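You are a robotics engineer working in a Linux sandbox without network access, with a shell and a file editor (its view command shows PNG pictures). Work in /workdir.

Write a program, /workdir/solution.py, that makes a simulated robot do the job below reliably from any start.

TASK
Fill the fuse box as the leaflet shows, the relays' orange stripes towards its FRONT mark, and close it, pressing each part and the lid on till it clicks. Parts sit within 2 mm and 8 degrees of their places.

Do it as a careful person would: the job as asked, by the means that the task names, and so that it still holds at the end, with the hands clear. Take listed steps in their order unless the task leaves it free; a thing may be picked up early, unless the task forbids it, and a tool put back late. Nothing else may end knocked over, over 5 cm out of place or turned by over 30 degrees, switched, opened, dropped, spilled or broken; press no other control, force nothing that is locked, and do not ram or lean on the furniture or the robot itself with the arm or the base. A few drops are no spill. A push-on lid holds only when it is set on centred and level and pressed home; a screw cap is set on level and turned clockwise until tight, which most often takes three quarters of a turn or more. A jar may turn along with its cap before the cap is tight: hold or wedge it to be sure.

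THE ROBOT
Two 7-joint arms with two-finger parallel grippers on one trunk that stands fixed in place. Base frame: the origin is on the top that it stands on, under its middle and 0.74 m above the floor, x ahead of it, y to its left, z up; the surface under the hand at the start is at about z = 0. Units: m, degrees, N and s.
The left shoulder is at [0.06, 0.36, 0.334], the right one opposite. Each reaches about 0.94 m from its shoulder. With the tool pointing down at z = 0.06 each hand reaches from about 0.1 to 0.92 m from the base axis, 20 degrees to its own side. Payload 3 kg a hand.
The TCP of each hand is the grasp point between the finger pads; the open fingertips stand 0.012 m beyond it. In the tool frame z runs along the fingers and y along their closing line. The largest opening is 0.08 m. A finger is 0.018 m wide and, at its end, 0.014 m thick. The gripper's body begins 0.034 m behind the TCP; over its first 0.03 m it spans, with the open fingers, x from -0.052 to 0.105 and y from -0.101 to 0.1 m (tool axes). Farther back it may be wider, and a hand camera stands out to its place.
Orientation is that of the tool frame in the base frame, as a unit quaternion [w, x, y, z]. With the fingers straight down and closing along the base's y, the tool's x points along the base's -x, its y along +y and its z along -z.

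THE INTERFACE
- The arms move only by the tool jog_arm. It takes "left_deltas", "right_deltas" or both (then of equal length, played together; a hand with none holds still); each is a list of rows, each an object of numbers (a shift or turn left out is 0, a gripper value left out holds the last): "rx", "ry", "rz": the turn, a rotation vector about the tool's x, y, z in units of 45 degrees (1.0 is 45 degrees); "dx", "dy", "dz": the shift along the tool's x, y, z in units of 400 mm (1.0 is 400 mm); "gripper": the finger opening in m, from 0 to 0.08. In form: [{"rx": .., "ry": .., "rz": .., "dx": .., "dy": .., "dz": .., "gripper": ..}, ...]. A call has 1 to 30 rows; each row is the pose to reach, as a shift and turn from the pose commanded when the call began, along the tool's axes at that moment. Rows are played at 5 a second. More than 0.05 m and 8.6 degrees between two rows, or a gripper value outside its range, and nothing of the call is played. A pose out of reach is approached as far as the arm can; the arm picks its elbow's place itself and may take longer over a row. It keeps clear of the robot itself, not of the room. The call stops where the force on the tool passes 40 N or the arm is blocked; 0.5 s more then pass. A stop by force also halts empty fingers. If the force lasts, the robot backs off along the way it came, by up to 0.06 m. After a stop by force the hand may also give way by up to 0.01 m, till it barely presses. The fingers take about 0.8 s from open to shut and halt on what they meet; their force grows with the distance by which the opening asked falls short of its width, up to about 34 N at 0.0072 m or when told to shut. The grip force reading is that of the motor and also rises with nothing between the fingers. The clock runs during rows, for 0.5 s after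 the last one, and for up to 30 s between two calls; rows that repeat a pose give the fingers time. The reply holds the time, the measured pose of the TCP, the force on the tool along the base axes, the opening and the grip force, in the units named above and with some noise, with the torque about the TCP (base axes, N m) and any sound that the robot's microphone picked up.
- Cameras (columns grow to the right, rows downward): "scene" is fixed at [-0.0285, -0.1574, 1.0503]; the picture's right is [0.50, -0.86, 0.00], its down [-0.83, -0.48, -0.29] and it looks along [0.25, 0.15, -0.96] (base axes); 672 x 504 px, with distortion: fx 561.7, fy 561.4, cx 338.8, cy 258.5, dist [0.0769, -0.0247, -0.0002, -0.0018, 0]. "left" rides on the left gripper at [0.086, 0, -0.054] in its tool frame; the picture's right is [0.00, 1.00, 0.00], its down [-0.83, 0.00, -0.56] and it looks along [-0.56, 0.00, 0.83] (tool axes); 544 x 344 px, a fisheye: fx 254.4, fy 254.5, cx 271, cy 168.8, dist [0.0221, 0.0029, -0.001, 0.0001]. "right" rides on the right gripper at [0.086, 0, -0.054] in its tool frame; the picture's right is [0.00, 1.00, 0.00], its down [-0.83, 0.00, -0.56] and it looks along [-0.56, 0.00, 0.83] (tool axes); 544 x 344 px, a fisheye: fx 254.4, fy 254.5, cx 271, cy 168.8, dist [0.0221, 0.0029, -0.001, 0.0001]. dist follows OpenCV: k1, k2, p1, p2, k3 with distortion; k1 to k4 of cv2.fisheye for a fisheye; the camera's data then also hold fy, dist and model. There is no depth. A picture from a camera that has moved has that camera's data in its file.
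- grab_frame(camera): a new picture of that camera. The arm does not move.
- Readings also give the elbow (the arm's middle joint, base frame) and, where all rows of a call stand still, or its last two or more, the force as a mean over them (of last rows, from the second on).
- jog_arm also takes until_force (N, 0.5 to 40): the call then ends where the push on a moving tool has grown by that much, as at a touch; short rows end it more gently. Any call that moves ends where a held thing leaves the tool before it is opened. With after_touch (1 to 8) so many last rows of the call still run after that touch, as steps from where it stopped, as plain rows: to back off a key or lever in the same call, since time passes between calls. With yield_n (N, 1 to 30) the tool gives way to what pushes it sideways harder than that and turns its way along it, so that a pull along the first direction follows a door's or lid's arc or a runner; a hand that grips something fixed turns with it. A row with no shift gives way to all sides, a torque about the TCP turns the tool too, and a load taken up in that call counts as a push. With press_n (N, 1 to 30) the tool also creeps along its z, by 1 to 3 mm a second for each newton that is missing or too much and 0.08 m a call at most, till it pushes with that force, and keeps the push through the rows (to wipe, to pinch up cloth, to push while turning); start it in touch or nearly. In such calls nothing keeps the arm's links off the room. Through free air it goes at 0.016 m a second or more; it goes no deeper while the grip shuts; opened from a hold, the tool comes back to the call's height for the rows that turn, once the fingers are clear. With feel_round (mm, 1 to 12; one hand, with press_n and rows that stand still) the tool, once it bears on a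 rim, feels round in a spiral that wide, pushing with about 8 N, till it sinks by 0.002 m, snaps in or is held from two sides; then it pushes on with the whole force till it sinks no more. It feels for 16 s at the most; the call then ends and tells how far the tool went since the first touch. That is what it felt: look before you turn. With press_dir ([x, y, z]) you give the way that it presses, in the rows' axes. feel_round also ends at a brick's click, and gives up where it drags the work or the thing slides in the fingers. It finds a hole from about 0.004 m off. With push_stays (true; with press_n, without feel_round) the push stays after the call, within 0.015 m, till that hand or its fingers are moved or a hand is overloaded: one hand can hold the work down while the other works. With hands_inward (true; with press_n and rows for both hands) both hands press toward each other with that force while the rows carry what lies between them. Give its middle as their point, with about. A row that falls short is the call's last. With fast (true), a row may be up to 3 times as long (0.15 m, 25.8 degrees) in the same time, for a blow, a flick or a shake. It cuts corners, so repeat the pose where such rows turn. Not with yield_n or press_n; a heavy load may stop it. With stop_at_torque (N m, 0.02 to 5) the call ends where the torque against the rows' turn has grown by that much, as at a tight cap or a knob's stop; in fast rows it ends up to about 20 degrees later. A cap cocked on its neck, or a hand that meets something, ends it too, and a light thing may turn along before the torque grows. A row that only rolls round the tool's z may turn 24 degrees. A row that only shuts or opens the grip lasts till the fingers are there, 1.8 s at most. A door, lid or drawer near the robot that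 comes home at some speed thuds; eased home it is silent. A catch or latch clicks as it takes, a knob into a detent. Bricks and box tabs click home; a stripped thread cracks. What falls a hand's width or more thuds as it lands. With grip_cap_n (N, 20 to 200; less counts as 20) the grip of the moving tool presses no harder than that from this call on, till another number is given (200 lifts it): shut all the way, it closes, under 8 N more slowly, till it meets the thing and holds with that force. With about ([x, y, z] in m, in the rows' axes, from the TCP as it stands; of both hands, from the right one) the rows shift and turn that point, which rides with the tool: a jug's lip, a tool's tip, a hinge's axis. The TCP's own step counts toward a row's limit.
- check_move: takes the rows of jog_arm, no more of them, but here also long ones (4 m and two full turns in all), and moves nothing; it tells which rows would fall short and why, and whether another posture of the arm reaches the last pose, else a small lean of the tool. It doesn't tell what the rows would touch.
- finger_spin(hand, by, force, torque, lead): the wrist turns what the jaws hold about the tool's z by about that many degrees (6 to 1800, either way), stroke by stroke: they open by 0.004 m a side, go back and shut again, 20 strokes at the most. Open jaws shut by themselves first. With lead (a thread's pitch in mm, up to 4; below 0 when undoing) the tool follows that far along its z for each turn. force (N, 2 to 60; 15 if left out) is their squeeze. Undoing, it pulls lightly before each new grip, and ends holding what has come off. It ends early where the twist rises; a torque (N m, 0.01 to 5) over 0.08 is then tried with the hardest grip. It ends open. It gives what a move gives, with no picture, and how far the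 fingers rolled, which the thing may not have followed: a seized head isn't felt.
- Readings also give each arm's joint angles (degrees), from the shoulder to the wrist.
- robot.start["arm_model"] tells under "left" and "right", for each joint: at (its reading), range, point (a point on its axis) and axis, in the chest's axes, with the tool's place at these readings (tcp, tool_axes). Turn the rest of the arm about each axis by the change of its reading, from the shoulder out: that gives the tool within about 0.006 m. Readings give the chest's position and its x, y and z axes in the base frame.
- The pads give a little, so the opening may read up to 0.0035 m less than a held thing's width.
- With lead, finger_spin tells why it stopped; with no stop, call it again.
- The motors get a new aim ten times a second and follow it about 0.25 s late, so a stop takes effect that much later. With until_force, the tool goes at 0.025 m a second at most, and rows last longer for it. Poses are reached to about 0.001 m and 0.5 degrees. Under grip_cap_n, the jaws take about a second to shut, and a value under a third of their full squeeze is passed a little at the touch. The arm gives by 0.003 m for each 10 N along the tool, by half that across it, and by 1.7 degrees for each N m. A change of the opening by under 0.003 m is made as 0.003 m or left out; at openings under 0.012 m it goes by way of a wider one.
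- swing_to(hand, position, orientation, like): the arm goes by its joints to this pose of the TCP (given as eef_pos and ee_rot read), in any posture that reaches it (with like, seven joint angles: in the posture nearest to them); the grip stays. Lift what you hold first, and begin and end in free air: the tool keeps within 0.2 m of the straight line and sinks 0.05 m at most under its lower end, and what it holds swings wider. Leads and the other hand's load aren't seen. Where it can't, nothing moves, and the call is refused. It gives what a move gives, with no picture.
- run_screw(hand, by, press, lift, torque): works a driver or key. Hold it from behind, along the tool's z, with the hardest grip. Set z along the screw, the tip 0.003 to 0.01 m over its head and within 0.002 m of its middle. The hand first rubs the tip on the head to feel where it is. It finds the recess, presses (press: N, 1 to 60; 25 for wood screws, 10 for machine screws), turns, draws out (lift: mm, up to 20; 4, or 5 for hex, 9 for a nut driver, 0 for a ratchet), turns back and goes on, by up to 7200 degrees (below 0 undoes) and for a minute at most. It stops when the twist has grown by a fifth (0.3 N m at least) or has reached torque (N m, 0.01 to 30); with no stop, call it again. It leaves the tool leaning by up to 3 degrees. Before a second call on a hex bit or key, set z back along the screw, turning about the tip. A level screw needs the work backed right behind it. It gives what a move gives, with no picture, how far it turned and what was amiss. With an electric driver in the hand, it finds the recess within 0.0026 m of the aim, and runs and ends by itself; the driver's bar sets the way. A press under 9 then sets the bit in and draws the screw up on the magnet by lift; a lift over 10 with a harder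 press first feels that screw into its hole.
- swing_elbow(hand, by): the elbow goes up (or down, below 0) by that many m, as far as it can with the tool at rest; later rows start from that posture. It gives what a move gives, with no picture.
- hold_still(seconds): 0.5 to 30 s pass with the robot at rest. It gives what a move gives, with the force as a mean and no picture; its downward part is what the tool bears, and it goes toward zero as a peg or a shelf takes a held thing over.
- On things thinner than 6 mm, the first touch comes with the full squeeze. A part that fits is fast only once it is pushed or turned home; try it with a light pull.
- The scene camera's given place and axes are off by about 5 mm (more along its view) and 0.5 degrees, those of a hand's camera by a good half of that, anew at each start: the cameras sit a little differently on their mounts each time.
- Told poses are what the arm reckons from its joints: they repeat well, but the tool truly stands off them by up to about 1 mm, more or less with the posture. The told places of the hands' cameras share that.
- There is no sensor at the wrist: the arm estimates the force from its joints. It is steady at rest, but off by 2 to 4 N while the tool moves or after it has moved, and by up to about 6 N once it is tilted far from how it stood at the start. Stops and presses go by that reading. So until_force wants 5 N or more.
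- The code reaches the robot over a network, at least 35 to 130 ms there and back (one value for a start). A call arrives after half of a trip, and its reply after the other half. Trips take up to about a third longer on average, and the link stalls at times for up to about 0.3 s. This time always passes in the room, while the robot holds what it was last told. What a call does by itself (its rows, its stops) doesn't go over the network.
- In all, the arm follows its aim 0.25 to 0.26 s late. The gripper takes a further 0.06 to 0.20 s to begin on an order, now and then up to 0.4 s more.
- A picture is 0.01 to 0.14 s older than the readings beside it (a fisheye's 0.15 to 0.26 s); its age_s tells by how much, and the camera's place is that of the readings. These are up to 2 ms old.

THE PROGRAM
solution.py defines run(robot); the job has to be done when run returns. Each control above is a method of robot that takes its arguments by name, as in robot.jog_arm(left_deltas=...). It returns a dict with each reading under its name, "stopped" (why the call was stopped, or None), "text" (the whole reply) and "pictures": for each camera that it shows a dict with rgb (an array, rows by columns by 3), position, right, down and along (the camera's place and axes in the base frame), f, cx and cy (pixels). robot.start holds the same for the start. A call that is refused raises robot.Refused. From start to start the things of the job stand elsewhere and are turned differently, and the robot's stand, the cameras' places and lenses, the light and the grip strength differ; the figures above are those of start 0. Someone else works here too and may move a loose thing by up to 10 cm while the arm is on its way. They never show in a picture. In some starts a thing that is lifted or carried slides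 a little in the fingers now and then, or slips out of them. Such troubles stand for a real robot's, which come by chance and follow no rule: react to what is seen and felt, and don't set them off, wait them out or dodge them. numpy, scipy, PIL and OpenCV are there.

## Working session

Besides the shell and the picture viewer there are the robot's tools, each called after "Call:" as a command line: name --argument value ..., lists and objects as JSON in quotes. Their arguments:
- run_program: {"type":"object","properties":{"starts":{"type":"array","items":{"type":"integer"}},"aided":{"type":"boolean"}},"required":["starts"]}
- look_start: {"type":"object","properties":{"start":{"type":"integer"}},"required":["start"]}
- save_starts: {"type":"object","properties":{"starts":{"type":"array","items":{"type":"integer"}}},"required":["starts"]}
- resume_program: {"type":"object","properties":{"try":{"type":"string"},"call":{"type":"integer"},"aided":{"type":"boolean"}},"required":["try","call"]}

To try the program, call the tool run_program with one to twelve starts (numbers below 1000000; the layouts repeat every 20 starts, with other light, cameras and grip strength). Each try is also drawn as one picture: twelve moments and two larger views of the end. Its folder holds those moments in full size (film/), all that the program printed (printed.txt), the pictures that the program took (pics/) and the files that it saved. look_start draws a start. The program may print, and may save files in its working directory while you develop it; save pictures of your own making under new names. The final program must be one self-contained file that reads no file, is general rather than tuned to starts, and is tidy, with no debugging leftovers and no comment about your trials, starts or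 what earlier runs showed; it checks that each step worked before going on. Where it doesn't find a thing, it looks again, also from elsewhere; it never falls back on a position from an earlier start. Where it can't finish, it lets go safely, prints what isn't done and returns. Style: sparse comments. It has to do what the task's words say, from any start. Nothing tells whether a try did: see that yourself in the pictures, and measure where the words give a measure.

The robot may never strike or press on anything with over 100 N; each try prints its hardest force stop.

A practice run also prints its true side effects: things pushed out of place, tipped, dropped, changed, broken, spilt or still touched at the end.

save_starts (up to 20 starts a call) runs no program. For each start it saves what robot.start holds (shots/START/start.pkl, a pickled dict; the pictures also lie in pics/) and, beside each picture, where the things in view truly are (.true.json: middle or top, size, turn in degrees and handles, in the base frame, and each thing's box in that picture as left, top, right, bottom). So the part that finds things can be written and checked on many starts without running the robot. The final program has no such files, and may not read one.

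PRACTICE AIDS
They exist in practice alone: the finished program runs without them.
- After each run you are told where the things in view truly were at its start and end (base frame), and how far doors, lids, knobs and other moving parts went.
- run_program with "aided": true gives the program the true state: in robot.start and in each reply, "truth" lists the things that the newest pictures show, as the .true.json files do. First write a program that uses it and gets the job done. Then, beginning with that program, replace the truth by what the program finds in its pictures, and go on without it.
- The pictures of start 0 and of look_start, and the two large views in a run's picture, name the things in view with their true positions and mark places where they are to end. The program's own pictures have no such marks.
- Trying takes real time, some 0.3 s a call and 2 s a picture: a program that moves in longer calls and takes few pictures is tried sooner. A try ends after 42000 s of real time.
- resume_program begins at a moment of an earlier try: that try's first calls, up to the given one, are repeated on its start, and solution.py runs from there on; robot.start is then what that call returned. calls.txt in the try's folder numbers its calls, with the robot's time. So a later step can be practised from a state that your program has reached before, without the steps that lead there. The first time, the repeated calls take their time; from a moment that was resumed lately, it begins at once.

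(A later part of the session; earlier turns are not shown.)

```bash
cd /workdir; cat src/c_parts.py
```

```text
# ---------------------------------------------------------------- colours

# Hue in degrees, least and most saturation.
TINTS = {"neutral": (90, 0, 0.02), "board": (172, 0.06, 0.09), "wood": (68, 0.07, 0.1),
         "pink": (10, 0.11, 0.3), "red": (34, 0.2, 1), "amber": (57, 0.16, 1),
         "yellow": (81, 0.19, 1), "green": (160, 0.19, 1), "blue": (249, 0.14, 1)}
LIGHT = ("neutral", "grey", "white", "label")
AMBER = ("amber", "orange", "brown", "brass")
LOOKALIKES = {**dict.fromkeys(LIGHT, LIGHT + ("black", "box")), **dict.fromkeys(AMBER, AMBER),
              **dict.fromkeys(("grey", "white"), LIGHT + ("black",)), "black": ("black", "box")}


def white_balance(views, kit):
    """The gains that take out a camera's colour cast, judged by the board on both sides of the box."""
    board = kit @ grid(range(-70, 215, 6), np.r_[-265:-125:6, 125:265:6], [BOARD_TOP]).reshape(-1, 3)
    box = [solid.placed(kit) for solid in BOX]
    seen = np.concatenate([sample(view.rgb, view.project(board[None]))[0, view.sees(board, box)] for view in views]) + 4
    return (0.29, 0.39, 0.32) / np.median(seen / seen.sum(1, keepdims=True), 0)


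def colour_maps(rgb, on_board, on_box):
    """For each colour, how much each pixel speaks for it, from -1 to 1."""
    def gap(chroma, name):
        hue, least, most = TINTS[name]
        turned = chroma * np.complex64(np.exp(-1j * np.radians(hue)))
        return np.abs(turned - np.clip(turned.real, least, most)) + (on_board & (name == "wood"))

    smooth = cv2.GaussianBlur(rgb, (0, 0), 0.7) + 4
    red, green, blue = np.moveaxis(smooth, -1, 0)
    chroma = 0.707 * (red - green) + 0.408j * (red + green - 2 * blue)
    total, value = smooth.sum(-1), smooth.max(-1)
    board, wood = (gap(chroma / total, name) < 0.03 for name in ("board", "wood"))
    ground = np.float32((board | wood) & (value > 0.5 * np.median(value))) + 1e-6
    lit = ground * value / (1 + 0.4 * wood)
    light = (cv2.blur(lit, (71, 71)) + 0.05 * lit.sum() / ground.sum()) / (cv2.blur(ground, (71, 71)) + 0.05)
    # Glare adds white but takes no colour away, so bright pixels are not scaled down.
    chroma /= np.where(on_board, np.minimum(total, 2.8 * light), total)
    gaps = {name: gap(chroma, name) for name in TINTS}
    best, second = np.partition(list(gaps.values()), 1, axis=0)[:2]
    maps = {name: np.tanh((np.where(g > best, best, second) - g) / 0.025) for name, g in gaps.items()}

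    if on_box.any():
        sheen = np.where(on_box, value, np.median(value[on_box])).clip(0, 255).astype(np.uint8)
        light = np.where(on_box, 3.6 * cv2.medianBlur(sheen, 101), light)

    def brighter(share):
        return np.tanh(np.log(value / light / share) / 0.25)

    maps["black"] = np.maximum(np.minimum(maps["neutral"], -brighter(0.7)),
                               np.minimum(np.maximum(maps["neutral"], maps["board"]), -brighter(0.35)))
    maps["grey"] = maps["white"] = np.minimum(maps["neutral"], brighter(0.4))
    maps["brown"] = np.minimum(maps["amber"], -brighter(1.4))
    maps["orange"] = np.minimum(maps["amber"], np.maximum(brighter(0.8), 0.4))
    maps["warm"] = ~on_board * (np.minimum(gaps["wood"], gaps["amber"]) == best)
    maps["label"] = np.maximum(maps["neutral"], np.minimum(maps["board"], 0))
    maps["brass"] = np.maximum(np.maximum(maps["amber"], maps["yellow"]), -0.25)
    return {name: m.astype(np.float32) for name, m in maps.items()}


class Sight:
    """A view together with the known things that hide parts in it or look like them."""

    def __init__(self, view, things):
        self.view, self.maps = view, {}
        self.depth = np.full(view.grey.shape, 2000, np.float32)
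        self.shows = np.full(view.grey.shape, -1)
        self.things = list(things) + view.hand
        rays = view.all_rays
        for index, solid in enumerate(self.things):
            way, radius = solid.pose.p - view.pose.p, norm(solid.half)
            cone = np.sqrt(way @ way - radius ** 2) if way @ way > radius ** 2 else -np.inf
            near = np.nonzero(rays @ way > cone)
            depth = solid.entry(view.pose.p, rays[near])
            front = depth < self.depth[near]
            near = near[0][front], near[1][front]
            self.depth[near], self.shows[near] = depth[front], index
        self.depth[~view.covers(view.all_pixels)] = 0
        on_board = self.showing(lambda colour: colour not in ("wood", None))
        on_box = self.showing(lambda colour: colour == "box")
        self.colours = colour_maps(view.rgb, cv2.erode(on_board, np.ones((5, 5))) > 0, on_box > 0)

    def showing(self, test):
        return np.array([test(thing.colour) for thing in self.things] + [False], np.uint8)[self.shows]

    def evidence(self, colour):
        """Where a known thing explains the colour, it says nothing for a part."""
        if colour not in self.maps:
            alike = self.showing(lambda other: other is None or other in LOOKALIKES.get(colour, [colour]))
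            self.maps[colour] = np.minimum(self.colours[colour], 1 - cv2.dilate(alike, np.ones((3, 3))))
        return self.maps[colour]

    def look_up(self, points):
        pixels = self.view.project(points).astype(np.float32)
        depth = cv2.remap(self.depth, pixels[..., 0], pixels[..., 1], cv2.INTER_NEAREST)
        return pixels, norm(points - self.view.pose.p) < depth + 1.5


# ---------------------------------------------------------------- the parts
# Part frame: origin in the middle of the top face, z out of it, a relay's stripe towards -x.

class Kind:
    """A shape: body, pins and the mark on its top.

    The fingers take it bite deep. Less than entry above its place, it is inside its socket.
    """

    def __init__(self, name, size, bite, entry, mark, pins=(), depth=0, metal=None):
        self.name, self.size, self.bite, self.entry = name, np.array(size, float), bite, entry
        self.body = Solid.standing(0, 0, *size[:2], -size[2], 0)
        self.pins = [Solid.standing(*plan, -size[2] - depth, -size[2], metal) for plan in pins]
        self.corners = np.concatenate([solid.corners() for solid in [self.body] + self.pins])
        self.height = -self.corners[:, 2].min()
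        self.mark = Solid.standing(mark[0], 0, *mark[1:3], -0.01, 0.01, mark[3])
        self.keyed = mark[0] != 0
        body, mark = self.body.dots(np.cbrt(self.size.prod()) / 8), self.mark.dots(1.2)
        self.skins = [(None, body[self.mark.distance(body[:, :3]) > 0.5])]
        if self.mark.colour:
            self.skins.append((self.mark.colour, mark[mark[:, 5] > 0] * (1, 1, 1, 1, 1, 1, 2)))
        if self.pins:
            self.skins.append((metal, np.concatenate([pin.dots(pin.half.max() / 4) for pin in self.pins])))


CUBE = Kind("cube relay", (28, 28, 25), 9, 10, (-10.8, 3.4, 24.5, "amber"),
            [(-8.3, 0, 6.3, 0.8), (0, -8.3, 6.3, 0.8), (0, 8.3, 6.3, 0.8), (8.3, 0, 0.8, 6.3)], 11, "brass")
MICRO = Kind("micro relay", (22, 15, 25), 9, 10, (-7.8, 3, 11, "amber"),
             [(-6, -4.5, 4.8, 0.8), (-6, 4.5, 4.8, 0.8), (1.3, 0, 0.8, 6.3), (8, 0, 0.8, 6.3)], 11, "brass")
CARTRIDGE = Kind("cartridge fuse", (12, 14, 22), 8, 7.5, (0, 7.5, 11.5, "label"))
BLADE = Kind("blade fuse", (19, 5, 12), 6, 7, (0, 6, 4, None), [(x, 0, 5.2, 0.8) for x in (-4.6, 4.6)], 7, "neutral")
# The lid's handle is its body; the clear shell says nothing in a picture.
LID = Kind("lid", (14, 56, 15), 10.5, 2.5, (0, 1, 1, None), [(0, 0, 129, 223)], 25, "white")
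LID.skins = LID.skins[:1]

# The holders on the board: the kind that each takes, its outside, and the height of its floor.
HOLDERS = [(kind, Solid.standing(*spot, length, width, BOARD_TOP, top, "white"), floor)
           for kind, length, width, top, floor, spots in (
               (CUBE, 37, 37, 24.5, 13, product((-28, 42, 112), [235])),
               (MICRO, 29, 26.5, 24.5, 13, product((-28, 42, 112), [168])),
               (CARTRIDGE, 22.5, 24.5, 17, 12, ((127, -160), (127, -205), (127, -250), (177, -182), (177, -228))),
               (BLADE, 28, 14, 20.3, 13.5, product((-28, 47), (-152, -188, -224, -260))))
           for spot in spots]
FITTINGS = CRADLE + [holder for _, holder, _ in HOLDERS]


class Part:
    """A part, its place in the box's frame, and where it was last seen in the kit's frame."""

    def __init__(self, kind, colour, place):
        self.kind, self.colour, self.place = kind, colour, Pose(place)
        self.name, self.depth = f"{colour} {kind.name}", BOX_TOP + kind.height - place[2]
        self.pose, self.home, self.failed = None, False, []
        self.places = [self.place @ Pose(R=turn(Z, yaw)) for yaw in (0, 180)[:2 - kind.keyed]]

    def solids(self, pose):
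        return [self.kind.body.placed(pose, self.colour)] + [pin.placed(pose) for pin in self.kind.pins]

    def rate(self, p, R, sights, thin=1, marks=True):
        return agreement(self.kind, self.colour, p, R, sights, thin, marks)[0]

    def quality(self, pose, sights):
        """From -1 to 1, how well the pictures bear out this pose."""
        score, area = agreement(self.kind, self.colour, pose.p[None], pose.R[None], sights)
        return score[0] / (area[0] + 150)

    def right_way_round(self, pose, sights):
        """The pose turned about its z so that the stripe is where the pictures show it."""
        yaws = range(0, 360, 90 if self.kind is CUBE else 180 if self.kind.keyed else 360)
        poses = [pose @ Pose(R=turn(Z, yaw)) for yaw in yaws]
        scores = [self.quality(turned, sights) + 0.02 * (turned is poses[0]) for turned in poses]
        if len(poses) > 1: print("stripe", np.array(scores))  #dbg
        return poses[np.argmax(scores)]

    def snap(self, pose, sights, leeway):
        kind = self.kind
        marked = [kind.mark] * bool(kind.mark.colour) + kind.pins * (not kind.keyed)
        ways = (np.array(leeway[:3]) > 0.5) * (sights[-1].view.pose.R.T[:2] @ pose.R)
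        starts = [pose] + [pose @ Pose(step * way / norm(way)) for way in ways for step in (-1.2, 1.2)]
        return max((snap([kind.body] + marked, start, sights, leeway) for start in starts), key=lambda f: f[0])[1]

    def fit(self, pose, sights, floors, spread, thin=1, marks=True):
        def rate(p, R):
            corners = self.kind.corners @ R.transpose(0, 2, 1) + p[:, None]
            sunk = floor_under(corners.mean(1), floors) - corners[..., 2].min(1)
            return self.rate(p, R, sights, thin, marks) - 40 * np.maximum(sunk, 0) ** 2

        return climb(rate, pose, spread, self.kind.body.pose.p)

    def settle(self, pose, sights, floors):
        return self.fit(pose, sights, floors, (2, 2, 1.2, 2, 2, 3), 2)


def leaflet_plan():
    """The parts in the leaflet's order; each row runs from the left to the right."""
    rows = ((CUBE, "black grey black", 41.5, (86.2, 42.2, -1.8), 63),
            (MICRO, "blue white blue", 41.5, (-37.8, -65.8, -93.8), 63),
            (CARTRIDGE, "green pink yellow blue red", 0.4, (86.4, 43.2, 0, -43.2, -86.4), 63),
            (BLADE, "red blue orange yellow red green brown blue", -37.5, np.arange(94.5, -95, -27), 58),
            (LID, "black", 0, [0], 83.5))
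    return [Part(kind, colour, (x, y, top))
            for kind, colours, x, ys, top in rows for colour, y in zip(colours.split(), ys)]


def agreement(kind, colour, p, R, sights, thin=1, marks=True):
    """For many poses: the picture area for the part less that against it, and their sum."""
    score, area = np.zeros((2, len(p)))
    for sight in sights:
        eye = np.einsum("bi,bij->bj", sight.view.pose.p - p, R)
        for shade, dots in kind.skins[:None if marks else 1]:
            dots = dots[::thin]
            rays = eye[:, None] - dots[:, :3]
            reach = norm(rays)
            weight = np.maximum((rays * dots[:, 3:6]).sum(-1), 0) * dots[:, 6] * thin * 250 ** 2 / reach ** 3
            if shade and dots[0, 2] < -1:
                weight *= np.isinf(kind.body.entry(dots[:, :3], rays))
            pixels, visible = sight.look_up(dots[:, :3] @ R.transpose(0, 2, 1) + p[:, None])
            weight *= visible
            if not shade and colour in ("black", "grey", "white"):
                # The upright faces of a colourless part take on the table's tint.
                weight *= 1 - 0.85 * (np.abs(R[:, 2] @ dots[:, 3:6].T) < 0.7) * sample(sight.colours["warm"], pixels)
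            evidence = weight * sample(sight.evidence(shade or colour), pixels)
            score += evidence.sum(1)
            area += np.abs(evidence).sum(1)
    return score, area


def climb(rate, pose, spread, centre, rounds=7):
    """Random search for the best-rated pose near a given one."""
    rng, mean, spread = np.random.default_rng(0), np.zeros(6), np.array(spread, float)
    for _ in range(rounds):
        moves = mean + spread * rng.normal(size=(70, 6))
        moves[0] = mean
        R = turn(moves[:, 3:], 1) @ pose.R
        p = pose @ centre + moves[:, :3] - R @ centre
        scores = rate(p, R)
        elite = moves[np.argsort(-scores)[:10]]
        mean, spread = elite.mean(0), 0.45 * spread + 0.55 * elite.std(0)
    best = scores.argmax()
    return scores[best], Pose(p[best], R[best])


def outline(body, view):
    """Points on the visible edges of a cuboid, in its own frame, and the edges' directions."""
    eye, points, ways = body.pose.inv @ view.pose.p, [np.zeros((0, 3))], [np.zeros((0, 3))]
    for way in np.eye(3):
        for corner in grid(*[(0,) if along else (-1, 1) for along in way]).reshape(-1, 3):
            if np.any(eye * corner > body.half) and (body.half[2] > 0.1 or corner[2] > 0):
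                ends = view.project(body.pose @ ((corner + [way, -way]) * body.half))
                count = int(min(norm(ends[0] - ends[1]) / 5, 12))
                shares = (np.arange(count) + 0.5) / max(count, 1) * 1.7 - 0.85
                points.append((corner + shares[:, None] * way) * body.half)
                ways.append(np.tile(way, (count, 1)))
    return np.concatenate(points), np.concatenate(ways)


def find_edges(view, points, ways, reach):
    """The nearest strong edge across each point: its pixel, its normal and its weight."""
    pixels = view.project(points)
    along = view.project(points + 0.1 * ways) - pixels
    along /= norm(along)[:, None]
    across, steps = along[:, ::-1] * (1, -1), np.arange(-reach - 1, reach + 1.01, 0.25)
    strip = (pixels[:, None, None] + steps[:, None, None] * across[:, None, None]
             + np.arange(-2, 3)[:, None] * along[:, None, None])
    light = (sample(view.rgb, strip, cv2.INTER_CUBIC).mean(2).clip(0) + 6) ** 1.6
    profile = light / (3 * light.mean(1, keepdims=True) ** 0.7)
    slope, steps = norm(profile[:, 6:] - profile[:, :-6]), steps[4:-4]
    before, here, after = slope[:, :-2], slope[:, 1:-1], slope[:, 2:]
    strength = (here > before) * (here >= after) * here * np.exp(-(steps / reach) ** 2)
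    shifts = steps + 0.125 * (before - after) / np.minimum(before - 2 * here + after, -1e-6)
    shift = np.clip(shifts[np.arange(len(points)), strength.argmax(1)], -reach, reach)
    return pixels + shift[:, None] * across, across, np.minimum(strength.max(1), 1)


def snap(solids, pose, sights, leeway):
    """Refine a pose by laying the edges of its cuboids on those in the pictures; gives a score too."""
    move = np.zeros(6)
    for reach in (3, 2, 1.5):
        edges, now = [], pose.nudged(move)
        for sight, solid in product(sights, solids):
            points, ways = outline(solid.placed(now), sight.view)
            if len(points):
                points = solid.pose @ points
                visible = sight.look_up((now @ points)[None])[1][0]
                if solid is not solids[0]:
                    rays = now.inv @ sight.view.pose.p - points
                    visible &= np.isinf(solids[0].entry(points + 0.002 * rays, rays))
                pixels, across, weight = find_edges(sight.view, now @ points, ways @ now.R.T, reach)
                edges.append((sight.view, points, pixels, across * (weight * visible)[:, None]))

        def misses(v):
            at = pose.nudged(v)
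            return np.concatenate([((view.project(at @ points) - pixels) * across).sum(1)
                                   for view, points, pixels, across in edges])

        for _ in range(4):
            off = misses(move)
            slopes = np.array([misses(move + 0.01 * step) - off for step in np.eye(6)]) / 0.01
            trust, stiff = 1 / (0.25 + (2 * off / reach) ** 2), 1 / np.square(leeway)
            move -= np.linalg.solve(slopes * trust @ slopes.T + np.diag(stiff), slopes * trust @ off + stiff * move)
    weights = np.concatenate([norm(across) for *_, across in edges])
    return weights @ np.exp(-(misses(move) / (weights + 1e-9)) ** 2), pose.nudged(move)


# ---------------------------------------------------------------- searching

def floor_under(points, floors):
    """The height of the highest of the level solids under each point."""
    tops = [np.where(np.all(np.abs(s.pose.inv @ points)[..., :2] < s.half[:2], -1), s.pose.p[2] + s.half[2], 0)
            for s in floors]
    return np.max(tops, 0)


def laid_flat(kind, pose, floors):
    """The nearest pose in which the part lies flat on the floor under it."""
    up, middle = pose.R[2], pose @ kind.body.pose.p
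    axis = np.sign(up) * (np.abs(up) == np.abs(up).max())
    R = Rotation.align_vectors([Z], [pose.R @ axis])[0].as_matrix() @ pose.R
    flat = Pose(middle - R @ kind.body.pose.p, R)
    return flat + Z * (floor_under(middle, floors) - (flat @ kind.corners)[:, 2].min())


def likely_spots(part, sights, floors, middle, reach):
    """Where several pictures agree on the part's colour."""
    plan = middle * (1, 1, 0) + grid(*[np.arange(-r, r + 1, 2) for r in reach], [0])[:, :, 0]
    plan[..., 2] = floor_under(plan, floors)
    kind, layers = part.kind, []
    for height in (kind.size.min() / 2, kind.height - kind.size[2] / 2):
        total, count = np.zeros((2,) + plan.shape[:2])
        for sight in sights:
            pixels, visible = sight.look_up(plan + height * Z)
            weight = visible * (200 / norm(plan - sight.view.pose.p)) ** 2
            total += weight * sample(sight.evidence(part.colour), pixels)
            count += weight
        layers.append(cv2.GaussianBlur(np.maximum(total / (count + 0.7), 0), (0, 0), kind.size.mean() / 8))
    votes, spots = np.max(layers, 0), []
    while len(spots) < 4 and votes.max() > 0.1:
        spots.append(plan.reshape(-1, 3)[votes.argmax()])
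        votes[norm(plan[..., :2] - spots[-1][:2]) < kind.size.max()] = 0
    return spots


def nearest(sights, point, count=6):
    seeing = [sight for sight in sights if sight.view.sees(point[None])[0]]
    return sorted(seeing, key=lambda sight: norm(sight.view.pose.p - point))[:count]


def resting_pose(part, sights, floors, spot):
    """The score and pose of the part at rest near a spot: the shape decides, then the marks."""
    kind, found = part.kind, []
    offsets = np.arange(-2, 3) * kind.size.max() / 7
    trials = grid(offsets, offsets, [0, 6, 12.5], np.arange(0, 180, 15)).reshape(-1, 4)
    for attitude in [np.eye(3)] + [turn(X, 180), turn(X, 90), turn(Y, 90)] * (kind is not LID):
        R = turn(trials[:, 3:] * Z, 1) @ attitude
        p = (spot + trials[:, :3] - R @ kind.body.pose.p) * (1, 1, 0)
        p[:, 2] = floor_under(p + R @ kind.body.pose.p, floors) + trials[:, 2] - (kind.corners @ attitude[2]).min()
        best = part.rate(p, R, sights, 6, marks=False).argmax()
        found.append(part.fit(Pose(p[best], R[best]), sights, floors, (2, 2, 1.5, 3, 3, 7), 3, marks=False))
    return found[0] if kind is LID else best_lookalike(part, max(found, key=lambda f: f[0])[1], sights, floors)


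def best_lookalike(part, pose, sights, floors):
    """Of the poses that fill about the same space as this one, the best with its score."""
    kind, centre, found = part.kind, part.kind.body.pose, []
    for R in Rotation.create_group("O").as_matrix().round():
        twin = not kind.keyed and R[:, 0] @ (4, 2, 1) < 0
        if not twin and np.abs(np.abs(R) @ kind.size - kind.size).max() < 3.5:
            found.append(pose @ centre @ Pose(R=R) @ centre.inv)
    scores = part.rate(np.array([f.p for f in found]), np.array([f.R for f in found]), sights)
    return max((part.settle(found[i], sights, floors) for i in np.argsort(-scores)[:6]), key=lambda f: f[0])
```

```bash
cd /workdir; cat src/d_arm.py src/e_job.py
```

```text
# ---------------------------------------------------------------- the arms

GIVE, SPRAWL = 0.33, 0.1  # mm per newton that a pressing hand yields upwards, and away from its shoulder


class Chain:
    """Kinematics of one arm, for many poses at once."""
    REST = np.radians([0, -10, 0, 135, 0, 55, 0])
    MARGIN = np.radians([[25, 20, 25, 14, 25, 45, 35], [25, 20, 25, 16, 25, 25, 35]])

    def __init__(self, start, side):
        model = start["arm_model"][side]
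        chest = Pose(np.multiply(start["chest position"], 1000), np.transpose(start["chest axes"]))
        self.zero, self.limits = np.radians(model["at"]), np.radians(model["range"]).T
        self.limits[0, 3] = np.radians(38)  # straighter than this, the elbow gains no reach
        self.points = chest @ np.multiply(model["point"], 1000)
        self.axes = np.array(model["axis"]) @ chest.R.T
        self.tool = told_pose(start, side)

    def forward(self, q):
        R, t = np.tile(np.eye(3), (len(q), 1, 1)), np.zeros((len(q), 3))
        points, axes = [], []
        for point, axis, angle in zip(self.points, self.axes, (q - self.zero).T):
            points.append(R @ point + t)
            axes.append(R @ axis)
            R = R @ Rotation.from_rotvec(angle[:, None] * axis).as_matrix()
            t = points[-1] - R @ point
        return R @ self.tool.p + t, R @ self.tool.R, np.stack(points, 1), np.stack(axes, 1)

    def crowding(self, q):
        low, high = self.limits[0] + self.MARGIN[0], self.limits[1] - self.MARGIN[1]
        return np.minimum(q - low, 0) / self.MARGIN[0] + np.maximum(q - high, 0) / self.MARGIN[1]

    def solve(self, poses):
        """Elbow-up joint angles for each pose and their strain, inf where out of reach."""
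        p, R = np.array([g.p for g in poses]), np.array([g.R for g in poses])
        q = np.tile(self.REST, (len(poses), 1))
        wrist = p + WRIST * R[:, :, 2] - self.points[0]
        q[:, 0] = np.arctan2(wrist[:, 1], wrist[:, 0]) * self.axes[0, 2]
        rest = self.forward(q)[1].transpose(0, 2, 1) @ R
        q[:, 6] = (np.arctan2(rest[:, 1, 0] - rest[:, 0, 1], rest[:, 0, 0] + rest[:, 1, 1])
                   * (self.axes[6] @ self.tool.R[:, 2]))
        roll = self.limits[:, 6].mean()
        for count in range(45):
            at, facing, points, axes = self.forward(q)
            spin = Rotation.from_matrix(R @ facing.transpose(0, 2, 1)).as_rotvec()
            error = np.c_[p - at, 300 * spin][..., None]
            J = np.concatenate([np.cross(axes, at[:, None] - points), 300 * axes], 2)
            inverse = J @ np.linalg.inv(J.transpose(0, 2, 1) @ J + 100 * np.eye(6))
            ease = (-0.25 * self.crowding(q) - q * (0, 0, 0.3, 0, 0.06, 0, 0))[..., None] * (count < 38)
            step = (ease + inverse @ (error - J.transpose(0, 2, 1) @ ease))[..., 0]
            q += step / np.maximum(np.abs(step).max(1, keepdims=True) / 0.35, 1)
            q[:, :6] = np.clip(q[:, :6], *self.limits[:, :6])
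            q[:, 6] = (q[:, 6] - roll + np.pi) % (2 * np.pi) + roll - np.pi
        crowding = np.abs(self.crowding(q))
        strain = (crowding ** 2).sum(1) + 0.3 * q[:, 2] ** 2
        return q, np.where((norm(error[..., 0]) < 1) & (crowding.max(1) < 0.8), strain, np.inf)


def told_pose(reading, side):
    w, *xyz = reading[side + "_ee_rot"]
    return Pose(np.multiply(reading[side + "_eef_pos"], 1000), Rotation.from_quat([*xyz, w]).as_matrix())


def along(path, pace):
    """Poses a row apart on a chain of poses, easing into and out of a long way."""
    ends = np.cumsum([0] + [max(np.divide(a.gap(b), (pace, 7))) + 1e-6 for a, b in zip(path, path[1:])])
    count = int(ends[-1]) + 1
    shares = np.linspace(0, 1, count + 1)[1:]
    if count > 1 and (pace > 20 or path[0].gap(path[-1])[1] > 15):
        shares = np.r_[0.3 / count, np.linspace(0, 1, count + 2)[1:-1], 1 - 0.2 / count, 1]
    spots = np.interp(shares * ends[-1], ends, range(len(path))) * (1 - 1e-9)
    return [path[int(spot)].towards(path[int(spot) + 1], spot % 1) for spot in spots]


class Link:
    """The robot with its newest readings, and whether a click has been heard."""

    def __init__(self, robot):
        self.robot, self.reading, self.clicked = robot, robot.start, False

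    def call(self, name, **arguments):
        try:
            reply = getattr(self.robot, name)(**arguments)
        except self.robot.Refused as refusal:
            raise Refusal(f"{name} was refused: {refusal}") from None
        if "left_eef_pos" in reply:
            self.reading = reply
        heard = [line for line in reply["text"].splitlines() if line.startswith("heard")]
        self.clicked |= any("snap" in line or "click" in line for line in heard)
        if "left the tool" in (reply.get("stopped") or ""):
            raise Slipped("a part slipped out of the fingers")
        return reply


class Arm:
    """One arm. Its poses are in the common frame: the told pose plus a calibrated bias."""

    def __init__(self, link, side):
        self.link, self.side = link, side
        self.chain = Chain(link.reading, side)
        self.bias, self.mount, self.gains = np.zeros(3), CAMERA, np.ones(3)
        self.aim = self.pose
        self.home = Pose((535, self.chain.points[0, 1], 430), DOWN)

    def read(self, name):
        return np.array(self.link.reading[f"{self.side}_{name}"])

    @property
    def pose(self):
        return told_pose(self.link.reading, self.side) + self.bias

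    @property
    def opening(self):
        return 1000 * float(self.read("gripper_width"))

    @property
    def joints(self):
        return np.radians(self.read("joint angles"))

    @property
    def force(self):
        return self.read("wrist_force")

    def shift_bias(self, shift):
        self.bias, self.aim = self.bias + shift, self.aim + shift

    def rows(self, poses, grip=None):
        rows, last = [], 0
        for pose, opening in zip(poses, np.broadcast_to(grip, len(poses))):
            step = self.aim.inv @ pose
            spin = turn_of(step.R)
            last = spin if norm(spin - last) < 180 else spin - 360 * spin / norm(spin)
            rows.append(dict(zip(("dx", "dy", "dz", "rx", "ry", "rz"), np.r_[step.p / 400, last / 45].tolist())))
            if opening is not None:
                rows[-1]["gripper"] = float(np.clip(opening, 0, 80)) / 1000
        return rows

    def play(self, poses, grip=None, **options):
        """Play one row for each pose; tells whether the call was stopped."""
        reply = self.link.call("jog_arm", **{self.side + "_deltas": self.rows(poses, grip)}, **options)
        off, skew = self.pose.gap(poses[-1])
        adrift = (off > 2.2 or skew > 1.2) and norm(self.force) < 5
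        self.aim = self.pose if reply["stopped"] or adrift else poses[-1]
        return bool(reply["stopped"])

    def move(self, goal, pace=35, grip=None, via=()):
        """Go through free air."""
        for path in (via, ()):
            poses = along([self.aim, *path, goal], pace) + [goal]
            for first in range(0, len(poses), 30):
                if self.play(poses[first:first + 30], grip):
                    raise Setback(f"the {self.side} hand was stopped on its way")
            off, skew = self.pose.gap(goal)
            if off < 2.2 and skew < 1.2:
                return
        if off > 4 or skew > 2:
            raise Setback(f"the {self.side} hand fell short")

    def reaches(self, poses):
        reply = self.link.call("check_move", **{self.side + "_deltas": self.rows(poses)})
        return "fall short" not in reply["text"]

    def raise_elbow(self, slack=55):
        """Bring the elbow back up if it has drifted sideways."""
        upright = self.chain.forward(self.chain.solve([self.aim])[0])[2][0, 3]
        if norm(self.chain.forward(self.joints[None])[2][0, 3] - upright) > slack:
            self.link.call("swing_elbow", hand=self.side, by=0.3)

    def swing(self, goal):
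        """Go by the joints, into the elbow-up posture; tells whether a way was found."""
        *xyz, w = Rotation.from_matrix(goal.R).as_quat().tolist()
        try:
            reply = self.link.call("swing_to", hand=self.side, position=((goal.p - self.bias) / 1000).tolist(),
                                   orientation=[w, *xyz], like=np.degrees(self.chain.solve([goal])[0][0]).tolist())
        except Refusal:
            return False
        self.aim = self.pose
        if reply["stopped"]:
            raise Setback(f"the {self.side} hand was stopped on its way")
        return True

    def grip(self, opening):
        self.play([self.aim] * 2, opening)

    def touch(self, goal, force=5):
        """Creep towards a pose; tells whether something was met."""
        return self.play(along([self.aim, goal], max(1.5, self.aim.gap(goal)[0] / 25)), until_force=force)

    def over(self, pose):
        return (self.pose.p - pose.p)[2]

    def braced(self, pose, force):
        """What to aim at in the plane so that the hand stays over the pose while it pushes."""
        outwards = (self.aim.p - self.chain.points[0]) * (1, 1, 0)
        return pose + -SPRAWL * max(force - 4, 0) * outwards / norm(outwards) + (self.aim.p - pose.p) * Z

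    def push(self, pose, force):
        """Push down on a spot; harder than a press can, by aiming as deep as the arm gives under that force."""
        if force <= 30:
            return self.press([pose] * 6, force)
        goal = self.braced(pose, force) + (self.pose.p - self.aim.p - GIVE * force) * Z
        self.play(along([self.aim, goal], 1) + [goal] * 2)

    def press(self, poses, force):
        """Push straight down with a force, or pull with a negative one, while following the poses in the plane."""
        poses = [self.braced(pose, force) for pose in poses]
        self.link.call("jog_arm", **{self.side + "_deltas": self.rows(poses)},
                       press_n=abs(force), press_dir=(-np.sign(force) * Z @ self.aim.R).tolist())
        self.aim = poses[-1] + (self.pose.p - poses[-1].p - GIVE * force) * Z

    def rest_on(self, spot):
        """Sink over a spot until something bears a light push; gives the height there."""
        for _ in range(3):
            self.press([spot] * int(np.clip(self.over(spot) / 2.5 + 4, 4, 20)), 7.5)
            if self.force[2] > 5:
                break
        return self.over(spot)

    def wiggle(self, spot, force, radius):
        """Press while going round in a small circle."""
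        self.press([spot + radius * turn(Z, angle) @ X for angle in range(0, 540, 45)] + [spot] * 3, force)

    def look(self):
        time.sleep(0.4)  # the picture lags behind the readings
        picture = self.link.call("grab_frame", camera=self.side)["pictures"][self.side]
        axes = Rotation.from_matrix(np.transpose([picture[k] for k in ("right", "down", "along")]))
        return View(picture, Pose(self.pose.p, axes.as_matrix() @ CAMERA.R.T), self.mount, self.opening, self.gains)


# ---------------------------------------------------------------- moving about

CRUISE = 76
ROBOT = [Solid.standing(45, 0, 100, 100, 0, 900)] + [
    solid for y in (-360, 360)
    for solid in (Post.standing(60, y, 202, 202, 0, 420), Solid.standing(55, y, 160, 240, 220, 420))]


@cache
def hand_points(opening):
    return np.concatenate([s.skin(3) for s in fingers(opening)] + [s.skin(14) for s in PALM])


def standing_off(tool):
    """The pose from which the hand comes down to a grasp."""
    return tool @ Pose(-Z * max(45, CRUISE - 4 + TIP - tool.p[2]))


class Bench:
    """Both arms at the kit: calibration, and travel that keeps clear of what stands there."""

    def __init__(self, robot):
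        self.link = Link(robot)
        self.arms = [Arm(self.link, side) for side in ("right", "left")]
        self.kit = self.box = None
        self.room, self.parts, self.lettering = [], [], Lettering()

    def other(self, arm):
        return self.arms[arm is self.arms[0]]

    def where(self, part):
        return self.box @ part.place if part.home else self.kit @ part.pose

    def obstacles(self, but=None, gone=()):
        if not self.kit:
            return ROBOT
        solids = [s.placed(self.kit) for s in [BOARD] + FITTINGS]
        solids += [s.placed(self.box) for s in BOX] + self.room + ROBOT
        parts = [part for part in self.parts if part.pose and part not in (but, *gone)]
        return sum([part.solids(self.where(part)) for part in parts], solids)

    def off_walls(self, points, radius=85):
        return np.all([wall.distance(points) > radius for wall in self.room], 0)

    def ease(self, arm, poses):
        """Joint angles and strain for each pose; the strain is inf where the arm can't take it."""
        q, strain = arm.chain.solve(poses)
        p, R, joints, _ = arm.chain.forward(q)
        shoulder = arm.chain.points[0]
        # An elbow that leans back may drift outwards.
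        drifted = shoulder + np.outer(np.sin(np.maximum(-q[:, 1], 0)), 225 * Y * np.sign(shoulder[1]))
        past_other = norm((joints[:, 5] - self.other(arm).chain.points[0])[:, :2]) > 192
        clear = (past_other & self.off_walls(joints[:, 2], 120) & self.off_walls(drifted, 120)
                 & self.off_walls(joints[:, 5]) & self.off_walls(p + WRIST * R[:, :, 2]))
        return q, np.where(clear, strain, np.inf)

    def toil(self, arm, poses):
        """The strain of working at each pose; more where the hand can't stand over it, or is near a shoulder."""
        over = [pose + max(110 - pose.p[2], 0) * Z for pose in poses]
        low, high = self.ease(arm, poses + over)[1].reshape(2, -1)
        palm = np.concatenate([solid.skin(35) for solid in PALM])
        points = np.array([standing_off(pose) @ palm for pose in poses])
        room = np.min([solid.distance(points).min(1) for solid in ROBOT], 0)
        return low + 2 * np.isinf(high) + np.where(room > 0, np.maximum(1 - room / 40, 0), np.inf)

    def upright(self, x, y, z, yaw):
        return self.kit @ Pose((x, y, z), turn(Z, yaw) @ DOWN)

    def travel(self, arm, goal, load=(), grip=None):
        """Go up, across and down, turning the way round that the joints allow."""
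        points = np.concatenate([hand_points(round(max(arm.opening, grip or 0)))] + [s.skin(4) for s in load])
        solids, shares = self.obstacles(), np.linspace(0, 1, 15)[:, None]

        def raised(pose, floor=CRUISE):
            return pose + max(0, floor - (pose @ points)[:, 2].min()) * Z

        def free_path(start, end):
            arc, R = arm.chain.forward(arm.joints + shares * (arm.chain.solve([end])[0] - arm.joints))[:2]
            line = start.p + shares * (end.p - start.p)
            # On a long straight way the hand passes near its shoulder, and the elbow leans far back.
            ways = (arc, line) if start.gap(end)[0] > 280 else (line, arc)
            bows = [line + bow * np.sin(np.pi * shares) * X for bow in (-70, 70)]
            margin = min(clearance(solids, pose @ points, 5) for pose in (start, end)) - 1
            for places, floor in product((*ways, *bows), (CRUISE - 10, CRUISE + 50)):
                path = [raised(Pose(*spot), floor) for spot in zip(places, R)][1:-1]
                if (all(clearance(solids, pose @ points) > margin for pose in path)
                        and np.isfinite(self.ease(arm, path)[1][2:-2]).all() and arm.reaches(path + [end])):
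                    return path

        if clearance(solids, goal @ hand_points(round(arm.opening if grip is None else grip))) < -1:
            raise Setback(f"no room for the {arm.side} hand")
        if raised(arm.aim).gap(arm.aim)[0] > 1:
            arm.move(raised(arm.aim))
        arm.raise_elbow()
        end = raised(goal)
        path = free_path(arm.aim, end)
        if not path and goal is arm.home:
            arm.move(raised(arm.aim, CRUISE + 60))
            if arm.swing(end):
                return arm.move(goal, grip=grip)
        if not path and (goal is arm.home or arm.aim.gap(arm.home)[0] < 10):
            raise Setback(f"no free way for the {arm.side} hand")
        if not path:
            self.travel(arm, arm.home, load)
            return self.travel(arm, goal, load, grip)
        # On the way home the elbow comes to lean back, and must not do so sideways.
        while goal is arm.home and arm.aim.gap(end)[0] > 280 and len(path) > 5:
            arm.move(path[4], via=path[:4])
            path = [] if arm.swing(end) else path[5:]
            arm.raise_elbow(slack=25)
        arm.move(end, grip=grip, via=path)
        if end.gap(goal)[0] > 1:
            arm.move(goal, 22)

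    def take_turn(self, arm):
        idle = self.other(arm)
        if idle.pose.gap(idle.home)[0] > 10:
            self.travel(idle, idle.home)

    def look_from(self, arm, pose, grip=80):
        self.take_turn(arm)
        self.travel(arm, pose, grip=grip)
        return arm.look()

    def strain(self, arm, poses, opening=80):
        """How awkward each pose is for this arm; inf where it is out of reach or blocked."""
        solids, points = self.obstacles(), hand_points(opening)
        return np.array([s if np.isfinite(s) and clearance(solids, pose @ points) > 6 else np.inf
                         for s, pose in zip(self.ease(arm, poses)[1], poses)])

    def easiest(self, poses):
        """The first of the poses that an arm takes with ease, and that arm; None where there is none."""
        strain = np.array([self.strain(arm, poses) for arm in self.arms]).T
        return next(((self.arms[s.argmin()], pose) for s, pose in zip(strain, poses) if s.min() < 1), None)

    def register(self):
        """Find the box, then calibrate each hand's height and camera on it."""
        for arm in self.arms:
            arm.raise_elbow()
            arm.move(arm.home, via=[arm.aim + (400 - arm.aim.p[2]) * Z])
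        scout = self.arms[0]
        for x, y in ((360, 0), (400, -140), (400, 140), (470, 0)):
            view = self.look_from(scout, Pose((x, y, 260), turn(Y, 25) @ DOWN))
            kit, count = fit_labels(view, find_box(view))
            if count >= 8:
                break
        else:
            raise Setback("the fuse box is not in sight")
        self.kit = self.box = levelled(kit)
        self.room = [s.placed(self.kit) for s in ROOM]
        for arm in self.arms:
            arm.home += (self.kit.p[0] + 315 - arm.home.p[0]) * X
        for arm in self.arms:
            self.calibrate(arm, first=arm is scout)

    def calibrate(self, arm, first):
        away = -np.sign(arm.home.p[1])
        self.take_turn(arm)
        spots = [self.upright(0, y * away, BOX_TOP + TIP, yaw * away) for y in (21, 65) for yaw in (0, 45, 90)]
        spot = spots[np.argmin(self.strain(arm, [spot + 14 * Z for spot in spots], 0).round(1))]
        self.travel(arm, spot + 14 * Z, grip=0)
        if not arm.touch(spot + -10 * Z) or arm.pose.gap(spot)[0] > 9:
            raise Setback("the box's top is not where it was seen")
        arm.shift_bias((spot.p - arm.pose.p) * Z)
        views = []
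        for yaw, z in ((0, 135), (45, 165), (90, 145), (165, 135), (-70, 150)):
            poses = [self.upright(x, y * away, z, yaw * away) for x in (0, 25) for y in (0, 40, -40)]
            strain = self.strain(arm, poses).round(1)
            if strain.min() < 1.5:
                views.append(self.look_from(arm, poses[strain.argmin()]))
        kit, arm.mount = fit_mount(views, self.kit, CAMERA)
        arm.gains *= white_balance(views, kit)
        if first:
            self.kit = self.box = kit
        for view in views:
            view.set_pose(view.tool, arm.mount)
            self.lettering.learn(view, kit)
        arm.shift_bias(self.kit.p - kit.p)
```

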